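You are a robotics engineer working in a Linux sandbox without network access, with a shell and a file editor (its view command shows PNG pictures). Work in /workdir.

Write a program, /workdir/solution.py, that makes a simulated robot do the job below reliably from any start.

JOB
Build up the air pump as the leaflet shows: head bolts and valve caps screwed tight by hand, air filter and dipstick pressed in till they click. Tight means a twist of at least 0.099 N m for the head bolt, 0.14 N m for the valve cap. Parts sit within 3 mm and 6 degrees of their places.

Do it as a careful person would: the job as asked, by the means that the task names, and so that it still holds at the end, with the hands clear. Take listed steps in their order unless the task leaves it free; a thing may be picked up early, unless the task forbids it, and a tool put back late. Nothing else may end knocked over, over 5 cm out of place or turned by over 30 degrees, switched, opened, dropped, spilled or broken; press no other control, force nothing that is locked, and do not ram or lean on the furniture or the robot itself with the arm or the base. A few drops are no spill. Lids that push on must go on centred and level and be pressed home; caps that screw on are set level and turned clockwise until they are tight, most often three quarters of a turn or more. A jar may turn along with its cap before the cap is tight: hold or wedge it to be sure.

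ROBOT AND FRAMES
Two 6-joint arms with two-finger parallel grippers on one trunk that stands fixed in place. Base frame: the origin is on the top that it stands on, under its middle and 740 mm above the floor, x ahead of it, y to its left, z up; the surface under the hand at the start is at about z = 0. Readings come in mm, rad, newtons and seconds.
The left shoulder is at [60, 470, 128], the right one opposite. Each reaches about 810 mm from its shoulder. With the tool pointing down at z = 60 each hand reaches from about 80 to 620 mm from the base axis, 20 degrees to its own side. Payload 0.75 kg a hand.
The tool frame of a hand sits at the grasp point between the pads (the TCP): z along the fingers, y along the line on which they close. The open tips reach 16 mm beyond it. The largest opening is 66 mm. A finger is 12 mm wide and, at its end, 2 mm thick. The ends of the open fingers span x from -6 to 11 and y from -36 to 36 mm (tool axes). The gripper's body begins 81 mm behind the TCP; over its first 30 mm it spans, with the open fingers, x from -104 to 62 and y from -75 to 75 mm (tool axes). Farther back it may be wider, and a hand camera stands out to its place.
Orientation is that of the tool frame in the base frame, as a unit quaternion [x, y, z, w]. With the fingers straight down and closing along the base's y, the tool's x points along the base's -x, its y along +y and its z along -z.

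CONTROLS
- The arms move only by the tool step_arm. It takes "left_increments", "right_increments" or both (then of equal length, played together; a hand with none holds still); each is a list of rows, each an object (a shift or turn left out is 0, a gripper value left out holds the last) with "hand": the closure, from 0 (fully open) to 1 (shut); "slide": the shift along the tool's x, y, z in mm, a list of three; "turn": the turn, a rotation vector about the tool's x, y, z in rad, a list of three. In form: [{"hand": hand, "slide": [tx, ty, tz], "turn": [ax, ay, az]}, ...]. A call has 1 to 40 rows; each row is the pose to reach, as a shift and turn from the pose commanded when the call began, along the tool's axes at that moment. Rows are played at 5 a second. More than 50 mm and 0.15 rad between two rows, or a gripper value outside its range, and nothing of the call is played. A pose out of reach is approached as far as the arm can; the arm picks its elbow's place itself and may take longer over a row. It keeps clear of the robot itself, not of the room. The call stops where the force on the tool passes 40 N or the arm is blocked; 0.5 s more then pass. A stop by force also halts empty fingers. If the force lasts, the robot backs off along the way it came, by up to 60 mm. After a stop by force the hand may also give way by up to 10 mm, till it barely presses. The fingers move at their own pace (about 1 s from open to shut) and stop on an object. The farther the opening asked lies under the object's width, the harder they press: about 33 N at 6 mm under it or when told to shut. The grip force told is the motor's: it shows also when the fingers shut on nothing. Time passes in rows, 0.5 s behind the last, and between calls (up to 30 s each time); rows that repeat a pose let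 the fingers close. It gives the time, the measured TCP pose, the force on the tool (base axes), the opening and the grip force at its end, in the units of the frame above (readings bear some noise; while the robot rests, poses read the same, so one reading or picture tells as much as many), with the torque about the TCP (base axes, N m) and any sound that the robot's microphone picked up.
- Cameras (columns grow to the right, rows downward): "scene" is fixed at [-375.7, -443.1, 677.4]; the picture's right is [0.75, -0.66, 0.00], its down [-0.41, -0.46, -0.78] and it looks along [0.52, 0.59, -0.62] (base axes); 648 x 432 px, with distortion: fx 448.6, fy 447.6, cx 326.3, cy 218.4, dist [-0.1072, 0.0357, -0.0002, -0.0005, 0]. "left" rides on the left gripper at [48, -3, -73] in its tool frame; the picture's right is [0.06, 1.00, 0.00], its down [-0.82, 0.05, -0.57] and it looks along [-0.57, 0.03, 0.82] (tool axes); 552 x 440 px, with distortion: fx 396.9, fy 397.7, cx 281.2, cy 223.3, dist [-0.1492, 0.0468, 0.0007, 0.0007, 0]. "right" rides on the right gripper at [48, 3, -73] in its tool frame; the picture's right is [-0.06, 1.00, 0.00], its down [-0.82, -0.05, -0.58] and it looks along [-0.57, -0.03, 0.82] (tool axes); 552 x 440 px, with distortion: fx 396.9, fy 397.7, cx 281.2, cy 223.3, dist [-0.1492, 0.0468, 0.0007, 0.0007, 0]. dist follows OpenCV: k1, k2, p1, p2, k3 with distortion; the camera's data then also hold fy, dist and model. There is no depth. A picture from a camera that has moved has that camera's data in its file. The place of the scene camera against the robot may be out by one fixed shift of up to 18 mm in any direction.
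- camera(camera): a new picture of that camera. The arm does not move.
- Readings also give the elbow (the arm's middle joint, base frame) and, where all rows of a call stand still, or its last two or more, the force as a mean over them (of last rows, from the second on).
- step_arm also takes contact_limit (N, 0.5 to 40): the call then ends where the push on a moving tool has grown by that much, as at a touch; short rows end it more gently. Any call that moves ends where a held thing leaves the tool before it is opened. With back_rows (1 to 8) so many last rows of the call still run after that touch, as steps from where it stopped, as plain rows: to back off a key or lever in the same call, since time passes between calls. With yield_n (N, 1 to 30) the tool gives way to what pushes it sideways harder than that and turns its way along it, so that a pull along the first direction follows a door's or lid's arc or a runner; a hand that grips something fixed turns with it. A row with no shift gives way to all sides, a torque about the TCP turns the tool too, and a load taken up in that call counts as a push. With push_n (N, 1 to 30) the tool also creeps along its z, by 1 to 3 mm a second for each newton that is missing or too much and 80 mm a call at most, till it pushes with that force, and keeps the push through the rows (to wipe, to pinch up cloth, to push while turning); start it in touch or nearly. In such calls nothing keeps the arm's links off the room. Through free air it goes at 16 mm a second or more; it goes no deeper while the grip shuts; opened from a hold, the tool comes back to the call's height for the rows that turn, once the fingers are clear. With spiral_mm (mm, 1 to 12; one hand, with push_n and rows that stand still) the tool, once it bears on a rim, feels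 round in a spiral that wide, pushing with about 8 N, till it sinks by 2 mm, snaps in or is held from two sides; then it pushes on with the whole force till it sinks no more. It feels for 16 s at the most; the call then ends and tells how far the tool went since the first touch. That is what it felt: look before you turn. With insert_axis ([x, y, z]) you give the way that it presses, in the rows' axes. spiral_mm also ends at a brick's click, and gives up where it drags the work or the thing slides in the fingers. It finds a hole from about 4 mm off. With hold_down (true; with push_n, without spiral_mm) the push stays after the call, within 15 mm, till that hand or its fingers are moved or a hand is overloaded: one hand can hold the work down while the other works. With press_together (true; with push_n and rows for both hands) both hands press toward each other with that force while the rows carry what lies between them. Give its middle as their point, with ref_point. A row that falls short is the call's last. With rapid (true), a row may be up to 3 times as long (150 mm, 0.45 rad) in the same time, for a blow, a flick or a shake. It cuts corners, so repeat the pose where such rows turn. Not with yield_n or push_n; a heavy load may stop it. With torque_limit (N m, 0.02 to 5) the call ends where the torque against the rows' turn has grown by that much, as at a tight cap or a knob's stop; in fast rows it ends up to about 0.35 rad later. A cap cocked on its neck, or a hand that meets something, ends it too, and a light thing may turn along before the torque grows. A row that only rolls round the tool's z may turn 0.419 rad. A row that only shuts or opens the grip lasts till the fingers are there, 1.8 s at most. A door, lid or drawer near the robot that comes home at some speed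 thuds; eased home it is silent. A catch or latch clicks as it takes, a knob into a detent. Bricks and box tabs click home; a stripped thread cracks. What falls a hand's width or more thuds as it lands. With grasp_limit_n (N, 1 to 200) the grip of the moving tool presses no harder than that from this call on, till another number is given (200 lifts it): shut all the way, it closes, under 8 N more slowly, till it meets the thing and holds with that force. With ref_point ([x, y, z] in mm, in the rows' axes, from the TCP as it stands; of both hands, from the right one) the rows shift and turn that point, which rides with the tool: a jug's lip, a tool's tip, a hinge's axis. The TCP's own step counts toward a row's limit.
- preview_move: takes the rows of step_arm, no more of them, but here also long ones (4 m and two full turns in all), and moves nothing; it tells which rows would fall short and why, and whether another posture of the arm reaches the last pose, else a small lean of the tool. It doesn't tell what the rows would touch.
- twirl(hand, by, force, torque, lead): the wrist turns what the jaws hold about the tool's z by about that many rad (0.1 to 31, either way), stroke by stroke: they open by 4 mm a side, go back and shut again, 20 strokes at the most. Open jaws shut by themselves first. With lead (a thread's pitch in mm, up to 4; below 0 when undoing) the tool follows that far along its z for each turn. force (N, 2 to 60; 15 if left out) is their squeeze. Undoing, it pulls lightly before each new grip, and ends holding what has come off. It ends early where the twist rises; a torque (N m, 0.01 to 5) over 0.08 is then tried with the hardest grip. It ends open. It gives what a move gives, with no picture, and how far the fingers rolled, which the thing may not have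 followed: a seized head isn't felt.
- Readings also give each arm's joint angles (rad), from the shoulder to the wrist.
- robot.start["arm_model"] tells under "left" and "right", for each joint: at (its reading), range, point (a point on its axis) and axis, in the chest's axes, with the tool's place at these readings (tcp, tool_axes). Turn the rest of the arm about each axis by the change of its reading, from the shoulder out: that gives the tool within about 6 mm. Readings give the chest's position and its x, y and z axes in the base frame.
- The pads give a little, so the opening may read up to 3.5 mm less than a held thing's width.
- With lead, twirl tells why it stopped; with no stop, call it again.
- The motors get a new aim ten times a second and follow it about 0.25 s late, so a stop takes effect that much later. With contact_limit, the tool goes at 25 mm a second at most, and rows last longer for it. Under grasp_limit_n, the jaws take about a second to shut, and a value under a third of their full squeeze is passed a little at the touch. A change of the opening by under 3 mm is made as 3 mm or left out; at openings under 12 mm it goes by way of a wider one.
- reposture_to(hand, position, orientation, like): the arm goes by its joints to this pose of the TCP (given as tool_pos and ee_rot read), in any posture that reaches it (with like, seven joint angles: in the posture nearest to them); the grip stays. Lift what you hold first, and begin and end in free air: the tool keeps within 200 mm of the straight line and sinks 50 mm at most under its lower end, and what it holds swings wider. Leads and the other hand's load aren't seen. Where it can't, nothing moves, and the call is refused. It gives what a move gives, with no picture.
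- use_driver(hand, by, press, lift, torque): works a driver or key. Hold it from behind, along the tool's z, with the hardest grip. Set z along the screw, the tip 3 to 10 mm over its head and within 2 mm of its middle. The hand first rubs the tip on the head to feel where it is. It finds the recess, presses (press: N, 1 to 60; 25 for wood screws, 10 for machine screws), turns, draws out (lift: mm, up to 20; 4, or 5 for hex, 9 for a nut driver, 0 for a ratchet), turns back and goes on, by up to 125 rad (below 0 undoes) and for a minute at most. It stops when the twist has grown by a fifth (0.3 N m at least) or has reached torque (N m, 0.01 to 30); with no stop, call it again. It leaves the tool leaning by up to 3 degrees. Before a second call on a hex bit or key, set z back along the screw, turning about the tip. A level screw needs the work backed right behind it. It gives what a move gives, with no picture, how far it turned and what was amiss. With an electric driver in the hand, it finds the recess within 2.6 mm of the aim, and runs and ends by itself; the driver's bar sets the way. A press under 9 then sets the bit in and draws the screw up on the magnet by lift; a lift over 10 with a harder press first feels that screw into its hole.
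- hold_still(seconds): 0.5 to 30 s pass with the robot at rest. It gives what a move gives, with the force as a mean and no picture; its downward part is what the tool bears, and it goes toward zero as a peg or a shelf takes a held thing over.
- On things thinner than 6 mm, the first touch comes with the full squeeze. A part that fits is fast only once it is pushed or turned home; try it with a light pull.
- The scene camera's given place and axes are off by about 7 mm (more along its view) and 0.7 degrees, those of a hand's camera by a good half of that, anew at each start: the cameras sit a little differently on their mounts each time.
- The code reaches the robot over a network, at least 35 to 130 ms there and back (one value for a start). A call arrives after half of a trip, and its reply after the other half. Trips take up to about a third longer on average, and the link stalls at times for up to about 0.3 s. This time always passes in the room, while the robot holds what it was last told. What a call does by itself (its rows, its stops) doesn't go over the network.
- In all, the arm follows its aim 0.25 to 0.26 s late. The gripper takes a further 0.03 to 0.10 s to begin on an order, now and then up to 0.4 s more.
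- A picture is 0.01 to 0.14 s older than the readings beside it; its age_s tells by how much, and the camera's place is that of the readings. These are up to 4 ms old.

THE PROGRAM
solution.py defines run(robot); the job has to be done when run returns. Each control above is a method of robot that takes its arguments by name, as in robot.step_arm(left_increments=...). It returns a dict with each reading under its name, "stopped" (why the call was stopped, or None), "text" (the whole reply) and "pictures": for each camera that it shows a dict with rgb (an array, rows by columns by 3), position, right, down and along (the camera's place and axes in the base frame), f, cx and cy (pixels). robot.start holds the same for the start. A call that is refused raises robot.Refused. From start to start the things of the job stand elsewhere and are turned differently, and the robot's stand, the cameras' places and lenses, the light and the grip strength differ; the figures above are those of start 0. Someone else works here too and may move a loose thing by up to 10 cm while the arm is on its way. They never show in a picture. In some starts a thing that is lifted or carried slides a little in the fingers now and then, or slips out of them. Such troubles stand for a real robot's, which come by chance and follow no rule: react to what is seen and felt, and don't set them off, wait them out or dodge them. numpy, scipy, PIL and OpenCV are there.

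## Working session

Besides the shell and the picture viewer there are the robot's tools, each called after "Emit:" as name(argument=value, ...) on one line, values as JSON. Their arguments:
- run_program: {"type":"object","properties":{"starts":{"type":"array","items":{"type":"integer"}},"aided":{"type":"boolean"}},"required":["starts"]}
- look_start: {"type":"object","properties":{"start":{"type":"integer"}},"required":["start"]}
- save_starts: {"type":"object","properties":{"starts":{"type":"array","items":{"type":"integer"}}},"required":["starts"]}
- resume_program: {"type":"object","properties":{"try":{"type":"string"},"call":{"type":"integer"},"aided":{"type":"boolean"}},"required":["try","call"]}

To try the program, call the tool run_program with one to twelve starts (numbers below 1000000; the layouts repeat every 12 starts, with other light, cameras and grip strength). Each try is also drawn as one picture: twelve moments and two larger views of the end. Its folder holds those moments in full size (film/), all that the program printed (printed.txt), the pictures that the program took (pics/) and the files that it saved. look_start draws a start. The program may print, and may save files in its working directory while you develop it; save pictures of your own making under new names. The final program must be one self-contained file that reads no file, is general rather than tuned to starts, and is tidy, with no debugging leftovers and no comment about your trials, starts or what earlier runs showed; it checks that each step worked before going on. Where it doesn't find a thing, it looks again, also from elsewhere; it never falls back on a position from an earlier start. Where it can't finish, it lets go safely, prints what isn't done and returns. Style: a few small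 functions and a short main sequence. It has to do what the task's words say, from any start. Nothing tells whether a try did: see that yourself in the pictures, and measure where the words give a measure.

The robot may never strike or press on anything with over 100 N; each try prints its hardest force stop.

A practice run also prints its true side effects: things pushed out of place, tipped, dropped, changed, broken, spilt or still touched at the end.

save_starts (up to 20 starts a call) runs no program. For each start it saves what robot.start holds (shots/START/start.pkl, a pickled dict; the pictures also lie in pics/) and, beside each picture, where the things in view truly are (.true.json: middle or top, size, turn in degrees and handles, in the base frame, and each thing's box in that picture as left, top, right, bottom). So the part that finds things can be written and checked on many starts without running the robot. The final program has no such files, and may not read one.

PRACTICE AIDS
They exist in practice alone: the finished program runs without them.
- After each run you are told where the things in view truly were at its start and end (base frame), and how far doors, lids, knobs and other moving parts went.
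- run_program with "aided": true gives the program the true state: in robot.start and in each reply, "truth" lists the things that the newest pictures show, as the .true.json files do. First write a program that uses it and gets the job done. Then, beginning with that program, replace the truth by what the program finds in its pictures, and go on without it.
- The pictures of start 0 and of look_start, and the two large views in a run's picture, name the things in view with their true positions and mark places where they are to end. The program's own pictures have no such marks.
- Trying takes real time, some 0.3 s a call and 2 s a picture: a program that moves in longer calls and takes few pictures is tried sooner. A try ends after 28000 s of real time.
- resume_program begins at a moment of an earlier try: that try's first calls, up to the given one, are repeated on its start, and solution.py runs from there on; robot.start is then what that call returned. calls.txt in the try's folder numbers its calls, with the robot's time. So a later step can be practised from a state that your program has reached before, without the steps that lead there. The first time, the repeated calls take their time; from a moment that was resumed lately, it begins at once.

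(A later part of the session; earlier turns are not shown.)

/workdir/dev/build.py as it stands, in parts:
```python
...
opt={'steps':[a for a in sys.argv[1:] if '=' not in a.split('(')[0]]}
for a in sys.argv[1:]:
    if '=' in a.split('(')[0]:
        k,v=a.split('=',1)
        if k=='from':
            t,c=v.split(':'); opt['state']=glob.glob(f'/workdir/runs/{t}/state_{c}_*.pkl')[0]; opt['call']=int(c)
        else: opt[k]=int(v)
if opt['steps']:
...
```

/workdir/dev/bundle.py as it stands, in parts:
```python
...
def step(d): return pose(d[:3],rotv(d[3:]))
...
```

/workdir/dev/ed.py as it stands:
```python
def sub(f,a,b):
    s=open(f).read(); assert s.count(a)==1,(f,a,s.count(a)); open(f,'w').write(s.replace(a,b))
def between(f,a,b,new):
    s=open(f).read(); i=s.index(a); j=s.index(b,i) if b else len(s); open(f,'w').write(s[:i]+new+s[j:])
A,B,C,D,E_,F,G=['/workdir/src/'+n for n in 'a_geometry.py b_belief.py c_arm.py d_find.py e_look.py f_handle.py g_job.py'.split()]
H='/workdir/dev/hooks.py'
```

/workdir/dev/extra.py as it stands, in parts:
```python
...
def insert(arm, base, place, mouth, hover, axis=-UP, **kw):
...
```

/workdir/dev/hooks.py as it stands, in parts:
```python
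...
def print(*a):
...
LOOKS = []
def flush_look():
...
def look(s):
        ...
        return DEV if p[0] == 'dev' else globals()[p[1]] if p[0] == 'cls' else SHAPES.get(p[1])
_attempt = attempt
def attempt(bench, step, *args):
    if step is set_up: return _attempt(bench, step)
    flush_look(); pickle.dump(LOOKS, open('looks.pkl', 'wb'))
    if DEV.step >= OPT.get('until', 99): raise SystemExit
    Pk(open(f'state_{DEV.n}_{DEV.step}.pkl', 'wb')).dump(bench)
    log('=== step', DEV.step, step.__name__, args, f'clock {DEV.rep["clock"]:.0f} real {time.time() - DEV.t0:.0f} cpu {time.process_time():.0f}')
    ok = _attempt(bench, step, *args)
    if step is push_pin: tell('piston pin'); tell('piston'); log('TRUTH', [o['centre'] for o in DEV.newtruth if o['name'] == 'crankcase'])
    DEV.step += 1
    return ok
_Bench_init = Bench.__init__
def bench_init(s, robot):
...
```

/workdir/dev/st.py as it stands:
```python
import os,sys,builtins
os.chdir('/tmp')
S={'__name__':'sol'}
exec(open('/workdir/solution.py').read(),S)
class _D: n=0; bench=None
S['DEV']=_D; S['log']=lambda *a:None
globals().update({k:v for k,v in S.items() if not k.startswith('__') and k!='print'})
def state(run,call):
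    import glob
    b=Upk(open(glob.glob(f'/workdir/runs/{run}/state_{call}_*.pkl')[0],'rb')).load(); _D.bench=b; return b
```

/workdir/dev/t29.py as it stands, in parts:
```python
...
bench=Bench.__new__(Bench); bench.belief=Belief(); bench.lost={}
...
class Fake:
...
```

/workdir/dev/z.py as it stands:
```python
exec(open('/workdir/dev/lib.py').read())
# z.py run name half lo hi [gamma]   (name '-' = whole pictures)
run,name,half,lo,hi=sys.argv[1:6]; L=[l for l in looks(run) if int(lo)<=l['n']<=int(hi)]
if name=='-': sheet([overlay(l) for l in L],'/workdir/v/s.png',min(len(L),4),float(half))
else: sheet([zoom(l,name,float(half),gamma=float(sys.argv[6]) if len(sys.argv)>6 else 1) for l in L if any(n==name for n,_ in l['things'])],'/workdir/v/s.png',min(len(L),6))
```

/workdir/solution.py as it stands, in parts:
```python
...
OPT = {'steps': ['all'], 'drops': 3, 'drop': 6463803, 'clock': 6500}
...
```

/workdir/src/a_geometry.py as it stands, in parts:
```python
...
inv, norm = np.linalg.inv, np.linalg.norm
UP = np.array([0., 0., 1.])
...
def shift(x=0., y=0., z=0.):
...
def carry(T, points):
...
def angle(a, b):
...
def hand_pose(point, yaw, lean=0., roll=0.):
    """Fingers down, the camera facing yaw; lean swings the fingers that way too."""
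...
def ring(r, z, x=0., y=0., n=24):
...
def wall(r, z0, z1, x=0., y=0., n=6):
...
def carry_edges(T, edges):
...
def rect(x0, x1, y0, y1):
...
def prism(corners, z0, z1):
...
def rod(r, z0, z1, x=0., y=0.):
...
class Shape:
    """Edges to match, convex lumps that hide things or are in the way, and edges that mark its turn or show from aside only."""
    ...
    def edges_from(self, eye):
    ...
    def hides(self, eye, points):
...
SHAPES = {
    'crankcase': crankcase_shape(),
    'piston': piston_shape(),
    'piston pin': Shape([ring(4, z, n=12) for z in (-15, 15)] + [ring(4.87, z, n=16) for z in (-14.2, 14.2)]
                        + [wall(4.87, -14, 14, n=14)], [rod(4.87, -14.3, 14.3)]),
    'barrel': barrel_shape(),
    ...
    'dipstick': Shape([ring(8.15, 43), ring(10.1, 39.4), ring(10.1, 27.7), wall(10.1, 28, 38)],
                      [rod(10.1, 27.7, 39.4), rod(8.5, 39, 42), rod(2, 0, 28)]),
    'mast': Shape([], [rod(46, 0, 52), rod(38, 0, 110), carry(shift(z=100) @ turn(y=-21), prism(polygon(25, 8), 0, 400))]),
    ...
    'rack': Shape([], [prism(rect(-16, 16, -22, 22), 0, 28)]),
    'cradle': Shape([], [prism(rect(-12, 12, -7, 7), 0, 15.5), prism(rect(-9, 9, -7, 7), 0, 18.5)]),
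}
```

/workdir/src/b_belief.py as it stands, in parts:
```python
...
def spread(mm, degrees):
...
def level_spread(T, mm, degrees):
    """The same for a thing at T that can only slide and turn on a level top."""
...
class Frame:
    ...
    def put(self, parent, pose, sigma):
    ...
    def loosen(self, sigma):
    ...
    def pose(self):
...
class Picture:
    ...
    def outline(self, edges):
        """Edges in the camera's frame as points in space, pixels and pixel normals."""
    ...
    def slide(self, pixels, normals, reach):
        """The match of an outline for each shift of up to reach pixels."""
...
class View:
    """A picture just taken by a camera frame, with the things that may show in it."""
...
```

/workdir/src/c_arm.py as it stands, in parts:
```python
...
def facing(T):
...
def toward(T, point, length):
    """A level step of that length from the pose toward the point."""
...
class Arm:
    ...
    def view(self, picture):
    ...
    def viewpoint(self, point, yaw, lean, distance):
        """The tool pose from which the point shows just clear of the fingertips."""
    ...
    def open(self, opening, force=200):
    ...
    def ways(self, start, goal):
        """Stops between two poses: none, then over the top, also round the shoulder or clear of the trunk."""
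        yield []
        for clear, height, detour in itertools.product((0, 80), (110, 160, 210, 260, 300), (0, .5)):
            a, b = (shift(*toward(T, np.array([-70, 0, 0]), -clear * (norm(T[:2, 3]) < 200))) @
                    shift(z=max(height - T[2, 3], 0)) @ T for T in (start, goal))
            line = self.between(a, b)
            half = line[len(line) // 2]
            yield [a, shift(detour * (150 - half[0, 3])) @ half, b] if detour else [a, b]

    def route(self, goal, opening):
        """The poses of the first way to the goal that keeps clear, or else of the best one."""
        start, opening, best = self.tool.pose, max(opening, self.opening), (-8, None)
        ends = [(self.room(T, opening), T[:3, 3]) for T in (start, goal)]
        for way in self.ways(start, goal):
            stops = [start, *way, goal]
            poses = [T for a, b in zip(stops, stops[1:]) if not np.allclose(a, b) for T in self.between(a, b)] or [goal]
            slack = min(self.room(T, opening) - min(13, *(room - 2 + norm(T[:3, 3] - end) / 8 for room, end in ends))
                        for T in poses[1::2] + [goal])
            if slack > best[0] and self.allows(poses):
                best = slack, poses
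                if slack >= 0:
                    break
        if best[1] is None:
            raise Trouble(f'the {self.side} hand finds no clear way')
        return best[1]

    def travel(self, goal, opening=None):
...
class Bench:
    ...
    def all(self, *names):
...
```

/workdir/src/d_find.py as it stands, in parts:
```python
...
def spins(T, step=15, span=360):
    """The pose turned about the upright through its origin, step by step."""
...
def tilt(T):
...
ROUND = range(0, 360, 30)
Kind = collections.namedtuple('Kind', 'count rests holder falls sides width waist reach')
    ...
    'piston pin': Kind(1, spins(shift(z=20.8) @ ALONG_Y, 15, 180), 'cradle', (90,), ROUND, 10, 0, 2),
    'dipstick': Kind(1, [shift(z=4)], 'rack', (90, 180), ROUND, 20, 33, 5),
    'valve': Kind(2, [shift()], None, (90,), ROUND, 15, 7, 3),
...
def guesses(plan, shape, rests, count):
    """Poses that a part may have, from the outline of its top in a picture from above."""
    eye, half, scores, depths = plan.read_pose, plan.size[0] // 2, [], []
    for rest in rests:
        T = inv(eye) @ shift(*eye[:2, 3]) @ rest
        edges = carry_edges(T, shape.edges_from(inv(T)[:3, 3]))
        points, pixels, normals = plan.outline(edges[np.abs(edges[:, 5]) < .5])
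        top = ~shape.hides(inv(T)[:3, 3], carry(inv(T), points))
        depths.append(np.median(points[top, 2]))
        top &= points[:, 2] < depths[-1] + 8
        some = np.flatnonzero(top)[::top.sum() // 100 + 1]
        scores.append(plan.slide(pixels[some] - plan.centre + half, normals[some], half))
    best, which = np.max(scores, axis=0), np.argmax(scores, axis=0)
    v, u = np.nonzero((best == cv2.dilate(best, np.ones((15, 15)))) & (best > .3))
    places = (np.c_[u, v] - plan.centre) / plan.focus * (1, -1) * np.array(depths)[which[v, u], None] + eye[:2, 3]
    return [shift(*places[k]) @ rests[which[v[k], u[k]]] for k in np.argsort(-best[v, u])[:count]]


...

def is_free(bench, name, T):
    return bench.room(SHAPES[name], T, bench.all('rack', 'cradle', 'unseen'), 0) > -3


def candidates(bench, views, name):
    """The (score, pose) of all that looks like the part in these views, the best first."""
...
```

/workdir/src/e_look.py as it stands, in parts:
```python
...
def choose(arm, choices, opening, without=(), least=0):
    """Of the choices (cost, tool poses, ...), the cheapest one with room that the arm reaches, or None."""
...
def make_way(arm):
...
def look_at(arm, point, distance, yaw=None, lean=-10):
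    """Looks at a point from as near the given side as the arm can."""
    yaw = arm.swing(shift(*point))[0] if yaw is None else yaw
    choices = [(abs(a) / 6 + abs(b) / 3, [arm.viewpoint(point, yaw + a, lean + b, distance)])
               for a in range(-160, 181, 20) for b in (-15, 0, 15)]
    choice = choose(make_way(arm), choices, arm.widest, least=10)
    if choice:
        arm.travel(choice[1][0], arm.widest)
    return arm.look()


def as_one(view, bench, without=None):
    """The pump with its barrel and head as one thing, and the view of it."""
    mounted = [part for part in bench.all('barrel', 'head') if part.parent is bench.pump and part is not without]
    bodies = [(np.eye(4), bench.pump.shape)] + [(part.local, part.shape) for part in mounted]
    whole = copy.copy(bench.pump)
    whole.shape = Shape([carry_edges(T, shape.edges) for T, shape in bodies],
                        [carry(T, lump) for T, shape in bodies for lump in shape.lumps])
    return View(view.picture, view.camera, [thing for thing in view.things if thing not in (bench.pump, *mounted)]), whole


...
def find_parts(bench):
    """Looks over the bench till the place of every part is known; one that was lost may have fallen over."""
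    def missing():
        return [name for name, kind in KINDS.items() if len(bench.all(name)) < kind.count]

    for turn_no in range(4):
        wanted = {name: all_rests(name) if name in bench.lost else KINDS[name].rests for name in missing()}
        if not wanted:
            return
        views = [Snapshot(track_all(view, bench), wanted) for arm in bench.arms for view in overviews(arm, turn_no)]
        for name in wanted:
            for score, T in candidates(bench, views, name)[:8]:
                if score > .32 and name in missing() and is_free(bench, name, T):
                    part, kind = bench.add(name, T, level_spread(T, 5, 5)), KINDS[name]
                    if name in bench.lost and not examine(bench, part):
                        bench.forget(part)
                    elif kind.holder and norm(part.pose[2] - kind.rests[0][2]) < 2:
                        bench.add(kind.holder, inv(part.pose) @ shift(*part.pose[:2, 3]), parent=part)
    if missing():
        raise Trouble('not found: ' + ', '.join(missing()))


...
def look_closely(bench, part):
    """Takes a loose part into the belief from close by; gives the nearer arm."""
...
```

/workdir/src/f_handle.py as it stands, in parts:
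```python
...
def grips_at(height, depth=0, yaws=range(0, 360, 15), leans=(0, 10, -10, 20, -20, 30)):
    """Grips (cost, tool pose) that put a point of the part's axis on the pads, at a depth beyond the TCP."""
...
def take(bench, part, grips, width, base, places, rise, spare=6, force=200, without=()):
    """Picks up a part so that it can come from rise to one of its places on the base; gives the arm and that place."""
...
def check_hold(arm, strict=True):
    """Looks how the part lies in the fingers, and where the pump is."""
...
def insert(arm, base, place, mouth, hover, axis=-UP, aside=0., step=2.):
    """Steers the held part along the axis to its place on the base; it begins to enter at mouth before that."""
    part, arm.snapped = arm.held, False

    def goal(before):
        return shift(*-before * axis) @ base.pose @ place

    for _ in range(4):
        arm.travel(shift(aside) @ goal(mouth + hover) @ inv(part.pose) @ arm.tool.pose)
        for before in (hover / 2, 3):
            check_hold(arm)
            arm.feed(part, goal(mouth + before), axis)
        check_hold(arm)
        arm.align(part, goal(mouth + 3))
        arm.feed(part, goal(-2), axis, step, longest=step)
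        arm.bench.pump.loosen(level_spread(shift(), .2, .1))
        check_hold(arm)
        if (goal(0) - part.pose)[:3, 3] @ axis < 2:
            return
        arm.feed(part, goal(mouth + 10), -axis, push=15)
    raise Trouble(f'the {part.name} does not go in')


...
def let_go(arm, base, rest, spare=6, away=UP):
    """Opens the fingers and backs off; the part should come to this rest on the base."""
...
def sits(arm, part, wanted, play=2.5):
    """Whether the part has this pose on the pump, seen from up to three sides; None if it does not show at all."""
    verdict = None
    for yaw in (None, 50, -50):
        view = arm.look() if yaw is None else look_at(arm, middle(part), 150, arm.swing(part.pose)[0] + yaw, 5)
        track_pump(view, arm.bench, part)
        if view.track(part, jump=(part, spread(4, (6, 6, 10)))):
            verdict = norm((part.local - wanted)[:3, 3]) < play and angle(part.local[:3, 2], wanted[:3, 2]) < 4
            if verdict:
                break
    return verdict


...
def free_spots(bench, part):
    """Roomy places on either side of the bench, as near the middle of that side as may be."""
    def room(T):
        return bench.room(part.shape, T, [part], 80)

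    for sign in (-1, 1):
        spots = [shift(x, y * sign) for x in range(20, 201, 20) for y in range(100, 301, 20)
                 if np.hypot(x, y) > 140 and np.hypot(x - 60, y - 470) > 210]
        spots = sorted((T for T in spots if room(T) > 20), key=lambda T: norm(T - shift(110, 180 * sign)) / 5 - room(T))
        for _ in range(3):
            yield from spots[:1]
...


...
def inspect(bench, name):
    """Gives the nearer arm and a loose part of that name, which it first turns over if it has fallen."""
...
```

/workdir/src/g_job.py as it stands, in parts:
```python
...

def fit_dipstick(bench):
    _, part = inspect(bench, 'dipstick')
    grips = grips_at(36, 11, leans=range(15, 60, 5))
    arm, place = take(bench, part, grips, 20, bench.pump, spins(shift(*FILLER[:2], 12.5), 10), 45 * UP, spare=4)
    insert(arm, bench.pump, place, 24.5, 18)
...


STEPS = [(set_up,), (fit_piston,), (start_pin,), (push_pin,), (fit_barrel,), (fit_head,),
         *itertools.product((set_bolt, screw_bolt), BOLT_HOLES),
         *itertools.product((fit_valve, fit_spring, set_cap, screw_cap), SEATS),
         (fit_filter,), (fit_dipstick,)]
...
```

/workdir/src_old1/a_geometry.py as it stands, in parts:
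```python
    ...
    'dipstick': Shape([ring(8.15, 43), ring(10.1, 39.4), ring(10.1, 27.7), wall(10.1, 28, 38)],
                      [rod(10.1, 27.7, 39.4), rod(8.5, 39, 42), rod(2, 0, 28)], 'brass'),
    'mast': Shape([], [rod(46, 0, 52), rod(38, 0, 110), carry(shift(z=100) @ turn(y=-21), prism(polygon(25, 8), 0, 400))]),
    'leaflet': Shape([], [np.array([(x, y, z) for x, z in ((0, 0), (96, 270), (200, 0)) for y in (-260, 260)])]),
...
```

View /workdir/v/s.png

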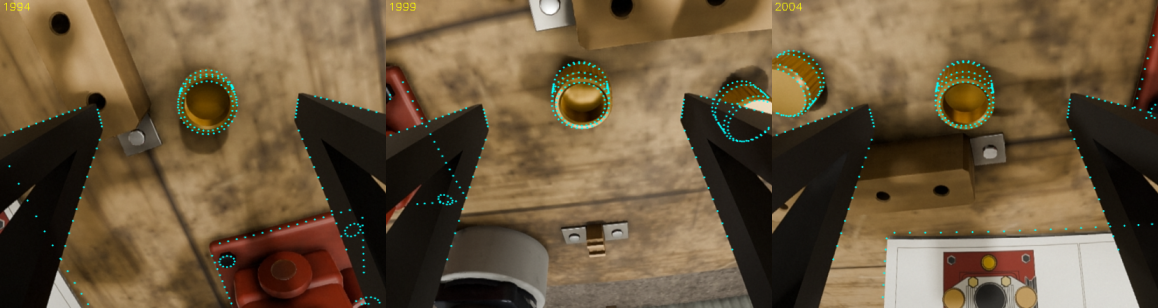

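```bash
cd /workdir; awk -F'[][]' '$2>=3189 && $2<=3200' runs/040_start14/log.txt | grep -v "track\|hyps" | cut -c1-260; echo; awk -F'[][]' '$2>=2165 && $2<=2175' runs/040_start14/log.txt | grep -v "track\|hyps" | cut -c1-200;  echo; awk -F'[][]' '$2>=1066 && $2<=1078' runs/040_start14/log.txt | grep -v "track loose [^c]\|hyps\|track on [pb]" | cut -c1-200
```

```text
[3189] EXAMINE valve cap False [214.34 384.44  14.92] tilt 90 toward 178
[3191] l 22 tcp [ 72.37 349.27 249.04] z [ 0.19 -0.19] yaw -36 lag [-1.90  0.54  1.13] F [-2.00  1.00 -3.00] M -0.05 w 66.0 0.1
[3192] l 4 tcp [ 72.15 349.45 259.05] z [-0.11  0.03] yaw -31 lag [-1.87  0.87  1.18] F [-2.00  0.00 -3.00] M 0.01 w 66.0 0.0
[3195] TEXT step_arm {} stops so far: 1, the hardest at 40 N | stopped in row 18 (right hand): the force on the tool passed its limit at 40 N (the readings are from after the stop); the commanded pose is now the measured one
[3195] r 18 tcp [ 374.62 -350.18   85.04] z [-11.22  -3.93] yaw 18 lag [0.00 0.00 0.00] F [-2.00 -0.00  1.00] M -0.03 w 66.0 0.1
[3195] PRINT set_cap: the right hand was stopped on its way
[3196] r 1 tcp [ 374.52 -350.28   85.04] z [-11.23  -3.82] yaw 18 lag [0.10 0.10 0.00] F [-1.00 -0.00  1.00] M -0.02 w 66.0 0.1
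[3197] l 1 tcp [ 74.06 349.41 258.46] z [-0.36 -0.02] yaw -31 lag [-1.90  0.10  0.60] F [-1.00  0.00 -0.00] M 0.03 w 66.0 0.1
[3198] PRINT set_cap: the right hand finds no clear way
[3199] r 1 tcp [ 374.62 -350.28   85.04] z [-11.23  -3.82] yaw 18 lag [-0.10  0.00  0.00] F [-1.00 -0.00  0.00] M -0.01 w 66.0 0.0
[3200] l 1 tcp [ 75.38 348.65 257.27] z [-0.47  0.01] yaw -32 lag [-1.30  0.80  1.20] F [-1.00 -0.00 -2.00] M 0.00 w 66.0 0.0

[2166] r 22 tcp [-117.35 -157.69  107.90] z [-1.09 10.05] yaw 96 lag [-2.13 -0.86  1.77] F [ 0.00 -4.00 -1.00] M 0.02 w 66.0 0.0
[2167] r 15 tcp [-134.85 -162.54   83.74] z [2.98 4.57] yaw 57 lag [-0.66 -1.36  0.65] F [-0.00  1.00  1.00] M -0.04 w 66.0 0.2
[2168] EXAMINE valve cap False [ 22.75 -91.14  14.93] tilt 90 toward -179
[2169] PRINT set_cap: the right hand finds no clear way
[2170] r 1 tcp [-134.83 -163.06   82.43] z [3.15 4.27] yaw 57 lag [-0.77  0.35  1.26] F [-0.00  1.00  2.00] M 0.01 w 66.0 0.1
[2171] l 1 tcp [ 66.96 352.47 263.06] z [ 0.25 -0.83] yaw -30 lag [ 1.80 -1.60 -0.90] F [ 0.00  0.00 -2.00] M 0.01 w 66.0 0.0
[2174] r 14 tcp [  -1.80 -119.46  223.52] z [ -0.03 -19.32] yaw 90 lag [-0.46 -1.00  0.85] F [-2.00 -6.00 -3.00] M 0.01 w 66.0 0.0

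[1066] r 3 head bolt [ 22.06 -22.30  68.25] z [0.06 0.10] yaw -30 lag [-2.43 -0.30 -1.08] F [0.00 1.00 1.00] M 0.06 w 13.7 32.4
[1067] r 3 head bolt [ 22.22 -22.20  65.12] z [-0.08 -0.01] yaw -30 lag [-2.41 -0.33 -0.98] F [1.00 0.00 1.00] M 0.08 w 13.7 32.7
[1068] r 3 head bolt [ 22.14 -22.48  61.92] z [0.05 0.11] yaw -30 lag [-2.60 -0.27 -0.80] F [2.00 1.00 1.00] M 0.05 w 13.7 32.8
[1069] r 3 head bolt [ 21.51 -22.42  57.28] z [ 0.25 -0.24] yaw -30 lag [-2.32  0.23  0.90] F [2.00 4.00 1.00] M 0.06 w 13.7 33.2
[1070] r 2 head bolt [ 21.78 -22.32  55.97] z [ 0.24 -0.28] yaw -31 lag [-2.66  0.36  0.58] F [1.00 1.00 1.00] M 0.05 w 13.7 33.1
[1071]   track held head bolt 0.82 moved [ 0.34 -0.09 -1.31] at [-76.60   0.20  61.71] r[-91.33  91.47 -52.06]
[1071]   track loose crankcase 0.60 moved [0.24 0.34 0.02] at [151.92  50.50  -0.05] r[-0.02 -0.04 -0.54]
[1071]   track on head 0.57 moved [ 0.01  0.00 -0.00] at [ -0.35  -0.31 107.88] r[0.08 0.05 0.18]
[1071]   track on head bolt 0.13 moved [0.00 0.00 0.00] at [21.36 21.87 53.50] r[   0.08    0.56 -179.54]
[1071]   track on head bolt 0.68 moved [ 0.05  0.15 -0.83] at [-22.09 -22.20  53.06] r[ 0.14  0.22 60.69]
[1071]   track on head bolt 0.54 moved [ 0.18  0.09 -0.13] at [-22.18  21.82  53.45] r[   0.01    0.21 -179.57]
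[1072] r 1 tcp [ 33.54 -29.22 151.65] z [-42.49  24.47] yaw -31 lag [-0.18 -0.05  0.59] F [-3.00 -3.00  0.00] M 0.06 w 13.7 33.5
[1073] r 2 tcp [ 34.06 -29.22 151.85] z [-42.44  24.65] yaw -31 lag [-0.68 -0.05  0.39] F [-1.00 -1.00  0.00] M -0.01 w 25.7 0.1
[1074] r 6 tcp [ 33.65 -28.68 187.85] z [-42.48  24.72] yaw -31 lag [-0.58 -0.75 -0.41] F [-0.00 -0.00 -3.00] M -0.01 w 25.7 0.0
[1075]   track loose crankcase 0.67 moved [-0.04 -0.44 -0.09] at [151.94  50.52  -0.06] r[-0.02 -0.04 -0.50]
[1075]   track on head bolt 0.68 moved [ 3.07 -0.15 -1.18] at [ 24.73 -22.29  52.64] r[   1.67   -1.54 -124.42]
[1075] NOCHOICE right 54
[1076]   track loose crankcase 0.65 moved [-0.10 -0.12 -0.00] at [151.93  50.51  -0.06] r[-0.02 -0.04 -0.49]
[1076]   track on head bolt 0.72 moved [ 1.02 -0.92 -0.39] at [ 25.81 -23.15  52.25] r[   2.29   -2.46 -124.85]
[1076] NOCHOICE right 54
[1077]   track loose crankcase 0.66 moved [-0.05 -0.01 -0.04] at [151.92  50.51  -0.06] r[-0.02 -0.04 -0.48]
[1077]   track on head bolt 0.68 moved [ 0.23  0.01 -0.03] at [ 26.07 -23.14  52.25] r[   2.42   -2.54 -124.62]
[1077] SITS head bolt False [ 4.41 -0.97 -1.57] 2.9
[1077] TRUTH head bolt [([177.0, 27.0, 106.0], -36.0, 0, [54.0, 158.0]), ([133.0, 28.0, 106.0], -31.0, 0, [54.0, 158.0]), ([133.0, 72.0, 106.0], 89.0, 0, [54.0, 158.0]), ([177.0, 71.0, 106.0], 90.0, 0
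[1077] PRINT set_bolt: the head bolt does not sit right
[1078] r 1 tcp [ 33.86 -28.33 190.15] z [-42.43  24.93] yaw -31 lag [-0.06 -0.14 -1.02] F [-1.00 -1.00 -3.00] M 0.01 w 25.7 0.0
```

```bash
cd /workdir; grep "PRINT\|EXAMINE\|TRUTH\|CHOICE\|=== step" runs/040_start22/log.txt | awk -F'[][]' '$2>=469' | cut -c1-150 | head -50
```

```text
[469] TRUTH piston [([156.0, 50.0, 82.0], 90.0, 0, [65.0, 99.0])]
[469] === step 1 start_pin () clock 603 real 818 cpu 142
[487] CHOICE right ['15.0/-5/30', '15.0/-5/30', '5.0/12/30', '15.0/13/30']
[510] PRINT dev drop piston pin [ 33.92 -69.61  68.68]
[511] PRINT start_pin: the piston pin was dropped on purpose
[584] EXAMINE piston pin True [ 52.12 -94.01   4.90] tilt 90 toward 111
[584] TRUTH piston pin [([50.0, -94.0, 5.0], -160.0, 90, [-2.0, 12.0])]
[598] NOCHOICE right 20
[601] NOCHOICE left 20
[601] NOCHOICE right 1008
[601] NOCHOICE left 1008
[607] NOCHOICE right 3744
[613] CHOICE left ['1.8/-69/20', '13.5/-70/20', '0.8/39/50', '12.2/39/50', '11.8/-50/40', '10.4/129/35']
[670] EXAMINE piston pin True [ 20.80 175.74   4.90] tilt 90 toward 29
[670] TRUTH piston pin [([21.0, 175.0, 5.0], -61.0, 90, [-2.0, 12.0])]
[670] PRINT start_pin: the piston pin lay awkwardly
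[697] NOCHOICE left 20
[700] NOCHOICE right 20
[706] CHOICE left ['15.0/-52/0', '15.0/-52/0', '15.0/97/0', '15.0/97/0', '12.1/-80/40', '10.7/99/35']
[766] EXAMINE piston pin True [ 21.35 180.12   4.90] tilt 90 toward -1
[766] TRUTH piston pin [([21.0, 180.0, 5.0], 90.0, 90, [-1.0, 11.0])]
[766] PRINT start_pin: the piston pin lay awkwardly
[793] NOCHOICE left 20
[796] NOCHOICE right 20
[802] CHOICE left ['15.0/97/0', '15.0/97/0', '15.0/-52/0', '15.0/-52/0', '12.1/-50/40', '10.7/129/35']
[855] EXAMINE piston pin True [ 20.08 177.14   4.90] tilt 90 toward -151
[855] TRUTH piston pin [([20.0, 177.0, 5.0], -61.0, 90, [-1.0, 11.0])]
[855] PRINT start_pin: the piston pin lay awkwardly
[882] NOCHOICE left 20
[885] NOCHOICE right 20
[891] CHOICE left ['15.0/127/0', '15.0/127/0', '15.0/97/0', '15.0/97/0', '12.1/-80/40', '10.7/99/35']
[942] EXAMINE piston pin True [ 19.69 180.58   4.90] tilt 90 toward -1
[942] TRUTH piston pin [([20.0, 180.0, 5.0], -92.0, 90, [-1.0, 11.0])]
[942] PRINT start_pin: the piston pin lay awkwardly
[969] NOCHOICE left 20
[972] NOCHOICE right 20
[978] CHOICE left ['15.0/-82/0', '15.0/-82/0', '15.0/97/0', '15.0/97/0', '12.1/-80/40', '10.7/99/35']
[1033] EXAMINE piston pin True [ 20.87 181.04   4.90] tilt 90 toward 0
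[1033] TRUTH piston pin [([21.0, 181.0, 5.0], 90.0, 90, [-1.0, 11.0])]
[1033] PRINT start_pin: the piston pin lay awkwardly
[1060] NOCHOICE left 20
[1063] NOCHOICE right 20
[1069] CHOICE left ['15.0/98/25', '15.0/101/25', '15.0/-53/25', '15.0/-53/25', '12.1/-50/40', '10.7/129/35']
[1120] EXAMINE piston pin True [ 18.90 178.50   4.90] tilt 90 toward 28
[1120] TRUTH piston pin [([19.0, 178.0, 5.0], -61.0, 90, [-1.0, 11.0])]
[1120] PRINT start_pin: the piston pin lay awkwardly
[1147] NOCHOICE left 20
[1150] NOCHOICE right 20
[1156] CHOICE left ['15.0/-53/25', '15.0/-55/25', '15.0/98/25', '15.0/98/25', '12.1/-80/40', '10.7/99/35']
[1212] EXAMINE piston pin True [ 20.32 179.30   4.90] tilt 90 toward 1
```

View /workdir/start0/pics/000_scene.png

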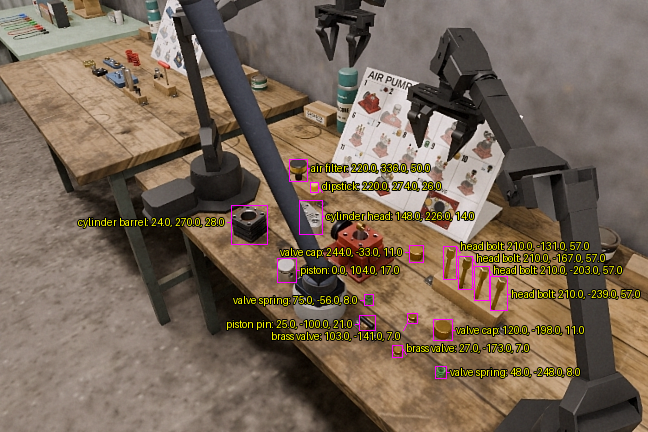

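```bash
cd /workdir; cat > /tmp/e.py <<'E'
exec(open('/workdir/dev/ed.py').read())
# 1 running maximum
between(D,"    eye, half, scores, depths = plan.read_pose","    v, u = np.nonzero(",'''    eye, half, depths, best, which = plan.read_pose, plan.size[0] // 2, [], 0, 0
    for k, rest in enumerate(rests):
        T = inv(eye) @ shift(*eye[:2, 3]) @ rest
        edges = carry_edges(T, shape.edges_from(inv(T)[:3, 3]))
        points, pixels, normals = plan.outline(edges[np.abs(edges[:, 5]) < .5])
        top = ~shape.hides(inv(T)[:3, 3], carry(inv(T), points))
        depths.append(np.median(points[top, 2]))
        top &= points[:, 2] < depths[-1] + 8
        some = np.flatnonzero(top)[::top.sum() // 100 + 1]
        score = plan.slide(pixels[some] - plan.centre + half, normals[some], half)
        best, which = np.maximum(best, score), np.where(score > best, k, which)
''')
# work area
sub(D,'''def is_free(bench, name, T):
    return bench.room(SHAPES[name], T, bench.all('rack', 'cradle', 'unseen'), 0) > -3
''','''def is_free(bench, name, T):
    """Whether a part could be at T: on the near part of the bench, and inside no other."""
    x, y, _ = carry(T, SHAPES[name].middle)
    return -100 < x < 330 and abs(y) < 450 and bench.room(SHAPES[name], T, bench.all('rack', 'stand', 'cradle', 'unseen'), 0) > -3
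''')
sub(D,"'dipstick': Kind(1, [shift(z=4)], 'rack',","'dipstick': Kind(1, [shift(z=4)], 'stand',")
sub(A,"""    'cradle': Shape(""","""    'stand': Shape([], [prism(rect(-16, 16, -22, 22), 0, 28)]),
    'cradle': Shape(""")
sub(A,"""[rod(10.1, 27.7, 39.4), rod(8.5, 39, 42), rod(2, 0, 28)]),""","""[rod(10.1, 27.7, 39.4), rod(8.5, 39, 42), rod(2, 0, 28)],
                      flank=[wall(2, 1, 16), wall(4.85, 20, 25, n=3), ring(9.5, 26)]),""")
# holder only under a part in its laid-out pose
sub(E_,"elif kind.holder and norm(part.pose[2] - kind.rests[0][2]) < 2:","elif kind.holder and norm((part.pose - kind.rests[0])[2, 2:] * (10, 1)) < 2:")
# as_one
between(E_,'''    """The pump with its barrel and head as one thing''',"    return View(view.picture",'''    """The pump with all that is on it as one thing, and the view of it; only the large parts lend it their edges."""
    mounted = [part for part in bench.things if part.parent is bench.pump and part is not without]
    large = [part for part in mounted if part.name in ('barrel', 'head')]
    whole = copy.copy(bench.pump)
    whole.shape = Shape([whole.shape.edges] + [carry_edges(part.local, part.shape.edges) for part in large],
                        whole.shape.lumps + [carry(part.local, lump) for part in mounted for lump in part.shape.lumps])
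''')
# look_at from farther off
between(E_,"    choices = [(abs(a) / 6 + abs(b) / 3","    return arm.look()",'''    for farther in (0, 50):
        choices = [(abs(a) / 6 + abs(b) / 3, [arm.viewpoint(point, yaw + a, lean + b, distance + farther)])
                   for a in range(-160, 181, 20) for b in (-15, 0, 15)]
        choice = choose(make_way(arm), choices, arm.widest, least=10)
        if choice:
            arm.travel(choice[1][0], arm.widest)
            break
''')
# upright ways
between(C,'''        """Stops between two poses: none''',"    def route(",'''        """Stops between two poses: none, then over the top, also round the shoulder, clear of the trunk or upright."""
        yield []
        for upright, clear, height, detour in itertools.product((False, True), (0, 80), (110, 160, 210, 260, 300), (0, .5)):
            a, b = (shift(*toward(T, np.array([-70, 0, 0]), -clear * (norm(T[:2, 3]) < 200))) @
                    shift(z=max(height - T[2, 3], 0)) @ T for T in (start, goal))
            c, d = (hand_pose(T[:3, 3], facing(T)) if upright else T for T in (a, b))
            line = self.between(c, d)
            half = line[len(line) // 2]
            yield [a, c, shift(detour * (150 - half[0, 3])) @ half, d, b] if detour else [a, c, d, b]

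''')
# sits by the middle
sub(F,"verdict = norm((part.local - wanted)[:3, 3]) < play and angle(part.local[:3, 2], wanted[:3, 2]) < 4",
 "verdict = norm(carry(part.local - wanted, part.shape.middle)) < play and angle(part.local[:3, 2], wanted[:3, 2]) < 4")
# a part inside its hole is drawn out or let go, never carried off
sub(F,'''        arm.bench.pump.loosen(level_spread(shift(), .2, .1))
        check_hold(arm)
''','''        arm.bench.pump.loosen(level_spread(shift(), .2, .1))
        with contextlib.suppress(Trouble):
            check_hold(arm)
''')
sub(F,"    for sign in (-1, 1):\n        spots","    for sign in (-1,) if part.name == 'piston pin' else (-1, 1):\n        spots")
sub(F,'''"""Roomy places on either side of the bench, as near the middle of that side as may be."""''','''"""Roomy places near the middle of either side of the bench; the pin can only be fitted from the right."""''')
sub(G,'''def fit_dipstick(bench):
    _, part = inspect(bench, 'dipstick')
''','''def stand_up(bench, dipstick):
    """Puts the dipstick back in its stand, since no grip on it as it lies has room at the filler."""
    stand = bench.all('stand')[0]
    grips = grips_at(35, 9, ROUND, (-50, -58, -65, -72, 50, 60))
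    arm, place = take(bench, dipstick, grips, 20, stand, spins(shift(z=4)), 50 * UP, force=14, without=[stand])
    insert(arm, stand, place, 26, 22)
    let_go(arm, stand, place).put(None, stand.pose @ place, spread(2, 3))
    stand.put(dipstick, inv(place), np.zeros(6))
    look_closely(bench, dipstick)


def fit_dipstick(bench):
    _, part = inspect(bench, 'dipstick')
    if tilt(part.pose) > 45:
        stand_up(bench, part)
''')
E
python3 /tmp/e.py; python3 dev/build.py all; grep "PRINT\|EXAMINE\|TRUTH\|=== step" runs/040_start13/log.txt | awk -F'[][]' '$2>=2208' | cut -c1-150 | head -12;  grep "PRINT\|EXAMINE\|TRUTH\|=== step" runs/040_start23/log.txt | tail -22 | cut -c1-150
```

```text
{'steps': ['all']} 1866
[2208] === step 22 fit_dipstick () clock 2792 real 3996 cpu 332
[2242] PRINT dev drop dipstick [201.57 180.89 107.57]
[2243] PRINT fit_dipstick: the dipstick was dropped on purpose
[2317] EXAMINE dipstick True [185.40 178.19  10.10] tilt 90 toward 49
[2317] TRUTH dipstick [([184.0, 179.0, 10.0], 140.0, 90, [-4.0, 23.0])]
[2382] EXAMINE dipstick True [ 20.76 200.05  10.10] tilt 90 toward -150
[2382] TRUTH dipstick [([19.0, 200.0, 9.0], -60.0, 90, [-4.0, 23.0])]
[2382] PRINT fit_dipstick: the dipstick lay awkwardly
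[2536] EXAMINE dipstick True [ 18.42 202.29  10.10] tilt 90 toward -148
[2536] TRUTH dipstick [([17.0, 202.0, 10.0], -59.0, 90, [-3.0, 23.0])]
[2536] PRINT fit_dipstick: the dipstick lay awkwardly
[2610] EXAMINE dipstick True [ 20.90 199.17  10.10] tilt 90 toward 60
[2195] EXAMINE dipstick True [135.80 155.09  10.10] tilt 90 toward -37
[2195] TRUTH dipstick [([134.0, 154.0, 10.0], -131.0, 90, [-4.0, 23.0])]
[2260] EXAMINE dipstick True [ 99.68 182.34  10.10] tilt 90 toward -30
[2260] TRUTH dipstick [([99.0, 179.0, 9.0], -120.0, 90, [-4.0, 23.0])]
[2260] PRINT fit_dipstick: the dipstick lay awkwardly
[2355] EXAMINE dipstick True [100.46 175.29  10.10] tilt 90 toward -26
[2355] TRUTH dipstick [([99.0, 174.0, 10.0], -121.0, 90, [-4.0, 23.0])]
[2355] PRINT fit_dipstick: the dipstick lay awkwardly
[2489] EXAMINE dipstick False [100.80 180.49  10.10] tilt 90 toward 90
[2489] TRUTH dipstick [([98.0, 179.0, 9.0], 0.0, 90, [-4.0, 23.0])]
[2489] PRINT fit_dipstick: the dipstick is not where it was
[2583] EXAMINE dipstick True [100.65 207.60  10.10] tilt 90 toward -90
[2583] TRUTH dipstick [([98.0, 179.0, 9.0], 0.0, 90, [-4.0, 23.0])]
[2646] EXAMINE dipstick True [100.75 181.86  10.10] tilt 90 toward -30
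[2646] TRUTH dipstick [([120.0, 167.0, 9.0], 60.0, 90, [-4.0, 23.0])]
[2646] PRINT fit_dipstick: the dipstick lay awkwardly
[2808] PRINT fit_dipstick: the crankcase was not found
[2911] EXAMINE dipstick True [ 99.19 178.81  10.10] tilt 90 toward -29
[2911] TRUTH dipstick [([120.0, 164.0, 9.0], 60.0, 90, [-4.0, 23.0])]
[2911] PRINT fit_dipstick: the dipstick lay awkwardly
[3073] PRINT fit_dipstick: the crankcase was not found
[3078] PRINT Not done: fit_dipstick
```

```bash
cd /workdir; python3 - <<'E'
exec(open('/workdir/dev/ed.py').read())
sub(G,"    if tilt(part.pose) > 45:\n        stand_up(bench, part)","    if tilt(part.pose) > 45 and bench.all('stand'):\n        stand_up(bench, part)")
E
for r in "040_start13 2300 2317" "040_start13 2360 2382" "040_start23 2180 2195" "040_start23 2470 2489" "040_start23 2565 2583" "040_start23 2630 2646" "040_start23 2890 2911"; do set -- $r; python3 dev/t29.py $1 dipstick $2 $3; done; python3 dev/z.py 040_start23 dipstick 32 2245 2260
```

```text
True [185.4  178.19  10.1 ] tilt 90 toward 49  2s
    180/-85:0.33x36 180/-66:0.54x39 180/-17:0.45x41 | 90/49:0.59x80 90/52:0.52x94 90/50:0.64x87 | 90/52:0.55x84 90/52:0.52x90 90/50:0.62x87 | 90/-128:0.42x87 90/-124:0.34x84 90/-132:0.40x93 | 90/146:0.25x87 90/147:0.27x79 90/144:0.25x94 | 0/124:0.28x59 0/-123:0.16x66 0/19:0.15x64
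True [ 20.73 200.2   10.1 ] tilt 90 toward -149  2s
    90/-150:0.53x86 90/-149:0.58x89 90/-148:0.48x94 | 180/164:0.34x36 180/-135:0.46x39 180/136:0.40x43 | 90/-152:0.50x87 90/-149:0.58x90 90/-151:0.55x94 | 90/-149:0.53x92 90/-149:0.58x90 90/-151:0.55x95 | 0/49:0.24x61 0/-171:0.17x64 0/-35:0.25x65 | 90/-168:0.23x85 90/-151:0.52x92 90/-156:0.47x95
True [136.3  155.63  10.1 ] tilt 90 toward -39  2s
    180/-90:0.47x37 180/-76:0.33x40 180/-128:0.40x42 | 90/-43:0.51x85 90/-41:0.55x86 90/-42:0.63x87 | 90/-39:0.46x84 90/-41:0.57x90 90/-42:0.65x88 | 90/47:0.34x76 90/46:0.31x92 90/44:0.34x87 | 90/-131:0.32x86 90/-134:0.36x86 90/-133:0.36x91 | 0/-8:0.25x61 0/-119:0.22x63 0/-21:0.25x64
True [100.87 180.39  10.1 ] tilt 90 toward 90  2s
    90/90:0.51x82 90/90:0.54x92 90/90:0.56x79 | 90/90:0.49x82 90/90:0.54x91 90/90:0.55x80 | 90/91:0.49x87 90/90:0.53x91 90/90:0.57x78 | 180/109:0.40x34 180/123:0.33x42 180/89:0.34x43 | 0/118:0.28x59 0/-171:0.18x63 0/21:0.20x65 | 90/27:0.17x83 90/19:0.26x92 90/24:0.19x84
True [100.46 180.75  10.1 ] tilt 90 toward 89  2s
    180/141:0.43x28 180/159:0.34x41 180/-176:0.41x40 | 90/179:0.31x81 90/-178:0.29x86 90/180:0.30x93 | 90/90:0.56x76 90/90:0.59x87 90/90:0.56x78 | 90/-164:0.22x79 90/-169:0.31x86 90/-169:0.28x86 | 90/-1:0.37x80 90/-3:0.29x90 90/-2:0.30x85 | 0/123:0.28x55 0/174:0.22x63 0/23:0.20x61
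False [100.66 181.95  10.1 ] tilt 90 toward -30  2s
    180/-59:0.39x30 180/-138:0.49x42 180/-83:0.35x38 | 90/-30:0.36x83 90/-31:0.42x92 90/-32:0.40x87 | 90/-19:0.25x85 90/-26:0.40x87 90/-26:0.36x85 | 0/18:0.26x53 0/10:0.22x64 0/16:0.21x65 | 90/-37:0.29x83 90/-32:0.42x85 90/-36:0.38x87 | 90/-4:0.24x86 90/-10:0.24x92 90/-11:0.26x88
False [112.45 173.47  22.  ] tilt 180 toward 5  2s
    180/5:0.45x29 180/135:0.50x43 180/-2:0.36x38 | 90/-29:0.34x82 90/-30:0.41x91 90/-32:0.39x88 | 90/-17:0.21x86 90/-20:0.36x89 90/-27:0.38x87 | 0/-152:0.30x56 0/-160:0.23x65 0/22:0.23x63 | 90/-38:0.25x85 90/-35:0.38x87 90/-36:0.39x88 | 90/-3:0.20x80 90/-10:0.29x89 90/-9:0.24x88
```

View /workdir/v/s.png

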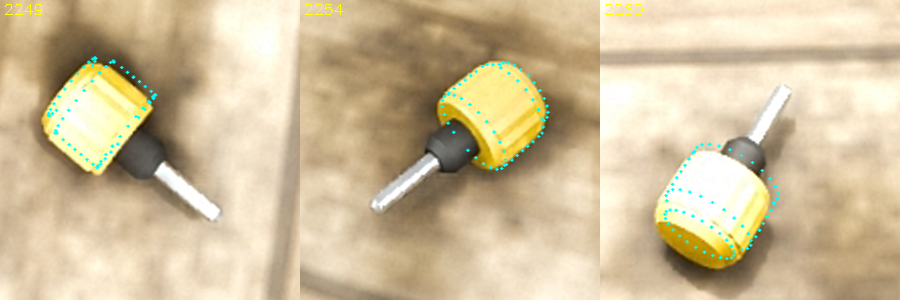

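```bash
cd /workdir; python3 - <<'E'
exec(open('/workdir/dev/ed.py').read())
sub('/workdir/dev/build.py',"        else: opt[k]=int(v)","        elif k=='order': opt[k]=[int(a) for a in v.split(',')]\n        elif k=='drop' and ',' in v: opt[k]=sum(1<<int(a) for a in v.split(',') if a)\n        else: opt[k]=int(v)")
sub(H,"    flush_look(); pickle.dump(LOOKS, open('looks.pkl', 'wb'))\n    if DEV.step >= OPT","    flush_look(); pickle.dump(LOOKS, open('looks.pkl', 'wb'))\n    DEV.step = ALL_STEPS.index((step, *args)) - 1\n    if DEV.step >= OPT")
sub(H,"_attempt = attempt\n","_attempt, ALL_STEPS = attempt, list(STEPS)\nif 'order' in OPT: STEPS[1:] = [ALL_STEPS[k + 1] for k in OPT['order']]\n")
sub(H,"    DEV.step += 1\n    return ok","    DEV.step += 1\n    if not ok and 'order' in OPT and DEV.step > 5: print('FAILED', step.__name__); ok = True\n    return ok")
E
python3 dev/build.py all order=22,3,4,13,15 drop=22,3,4,13,15, clock=2600; cat > /tmp/t.py <<'E'
exec(open('/workdir/dev/st.py').read())
import time
b=state('040_start13',2208)
class V: picture=None; camera=b.arms[0].camera; things=b.things
t=time.time()
for _ in range(5): as_one(V,b)
print((time.time()-t)/5)
E
python3 /tmp/t.py
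```

```text
{'steps': ['all'], 'order': [22, 3, 4, 13, 15], 'drop': 4235288, 'clock': 2600} 1869
0.044317436218261716
```

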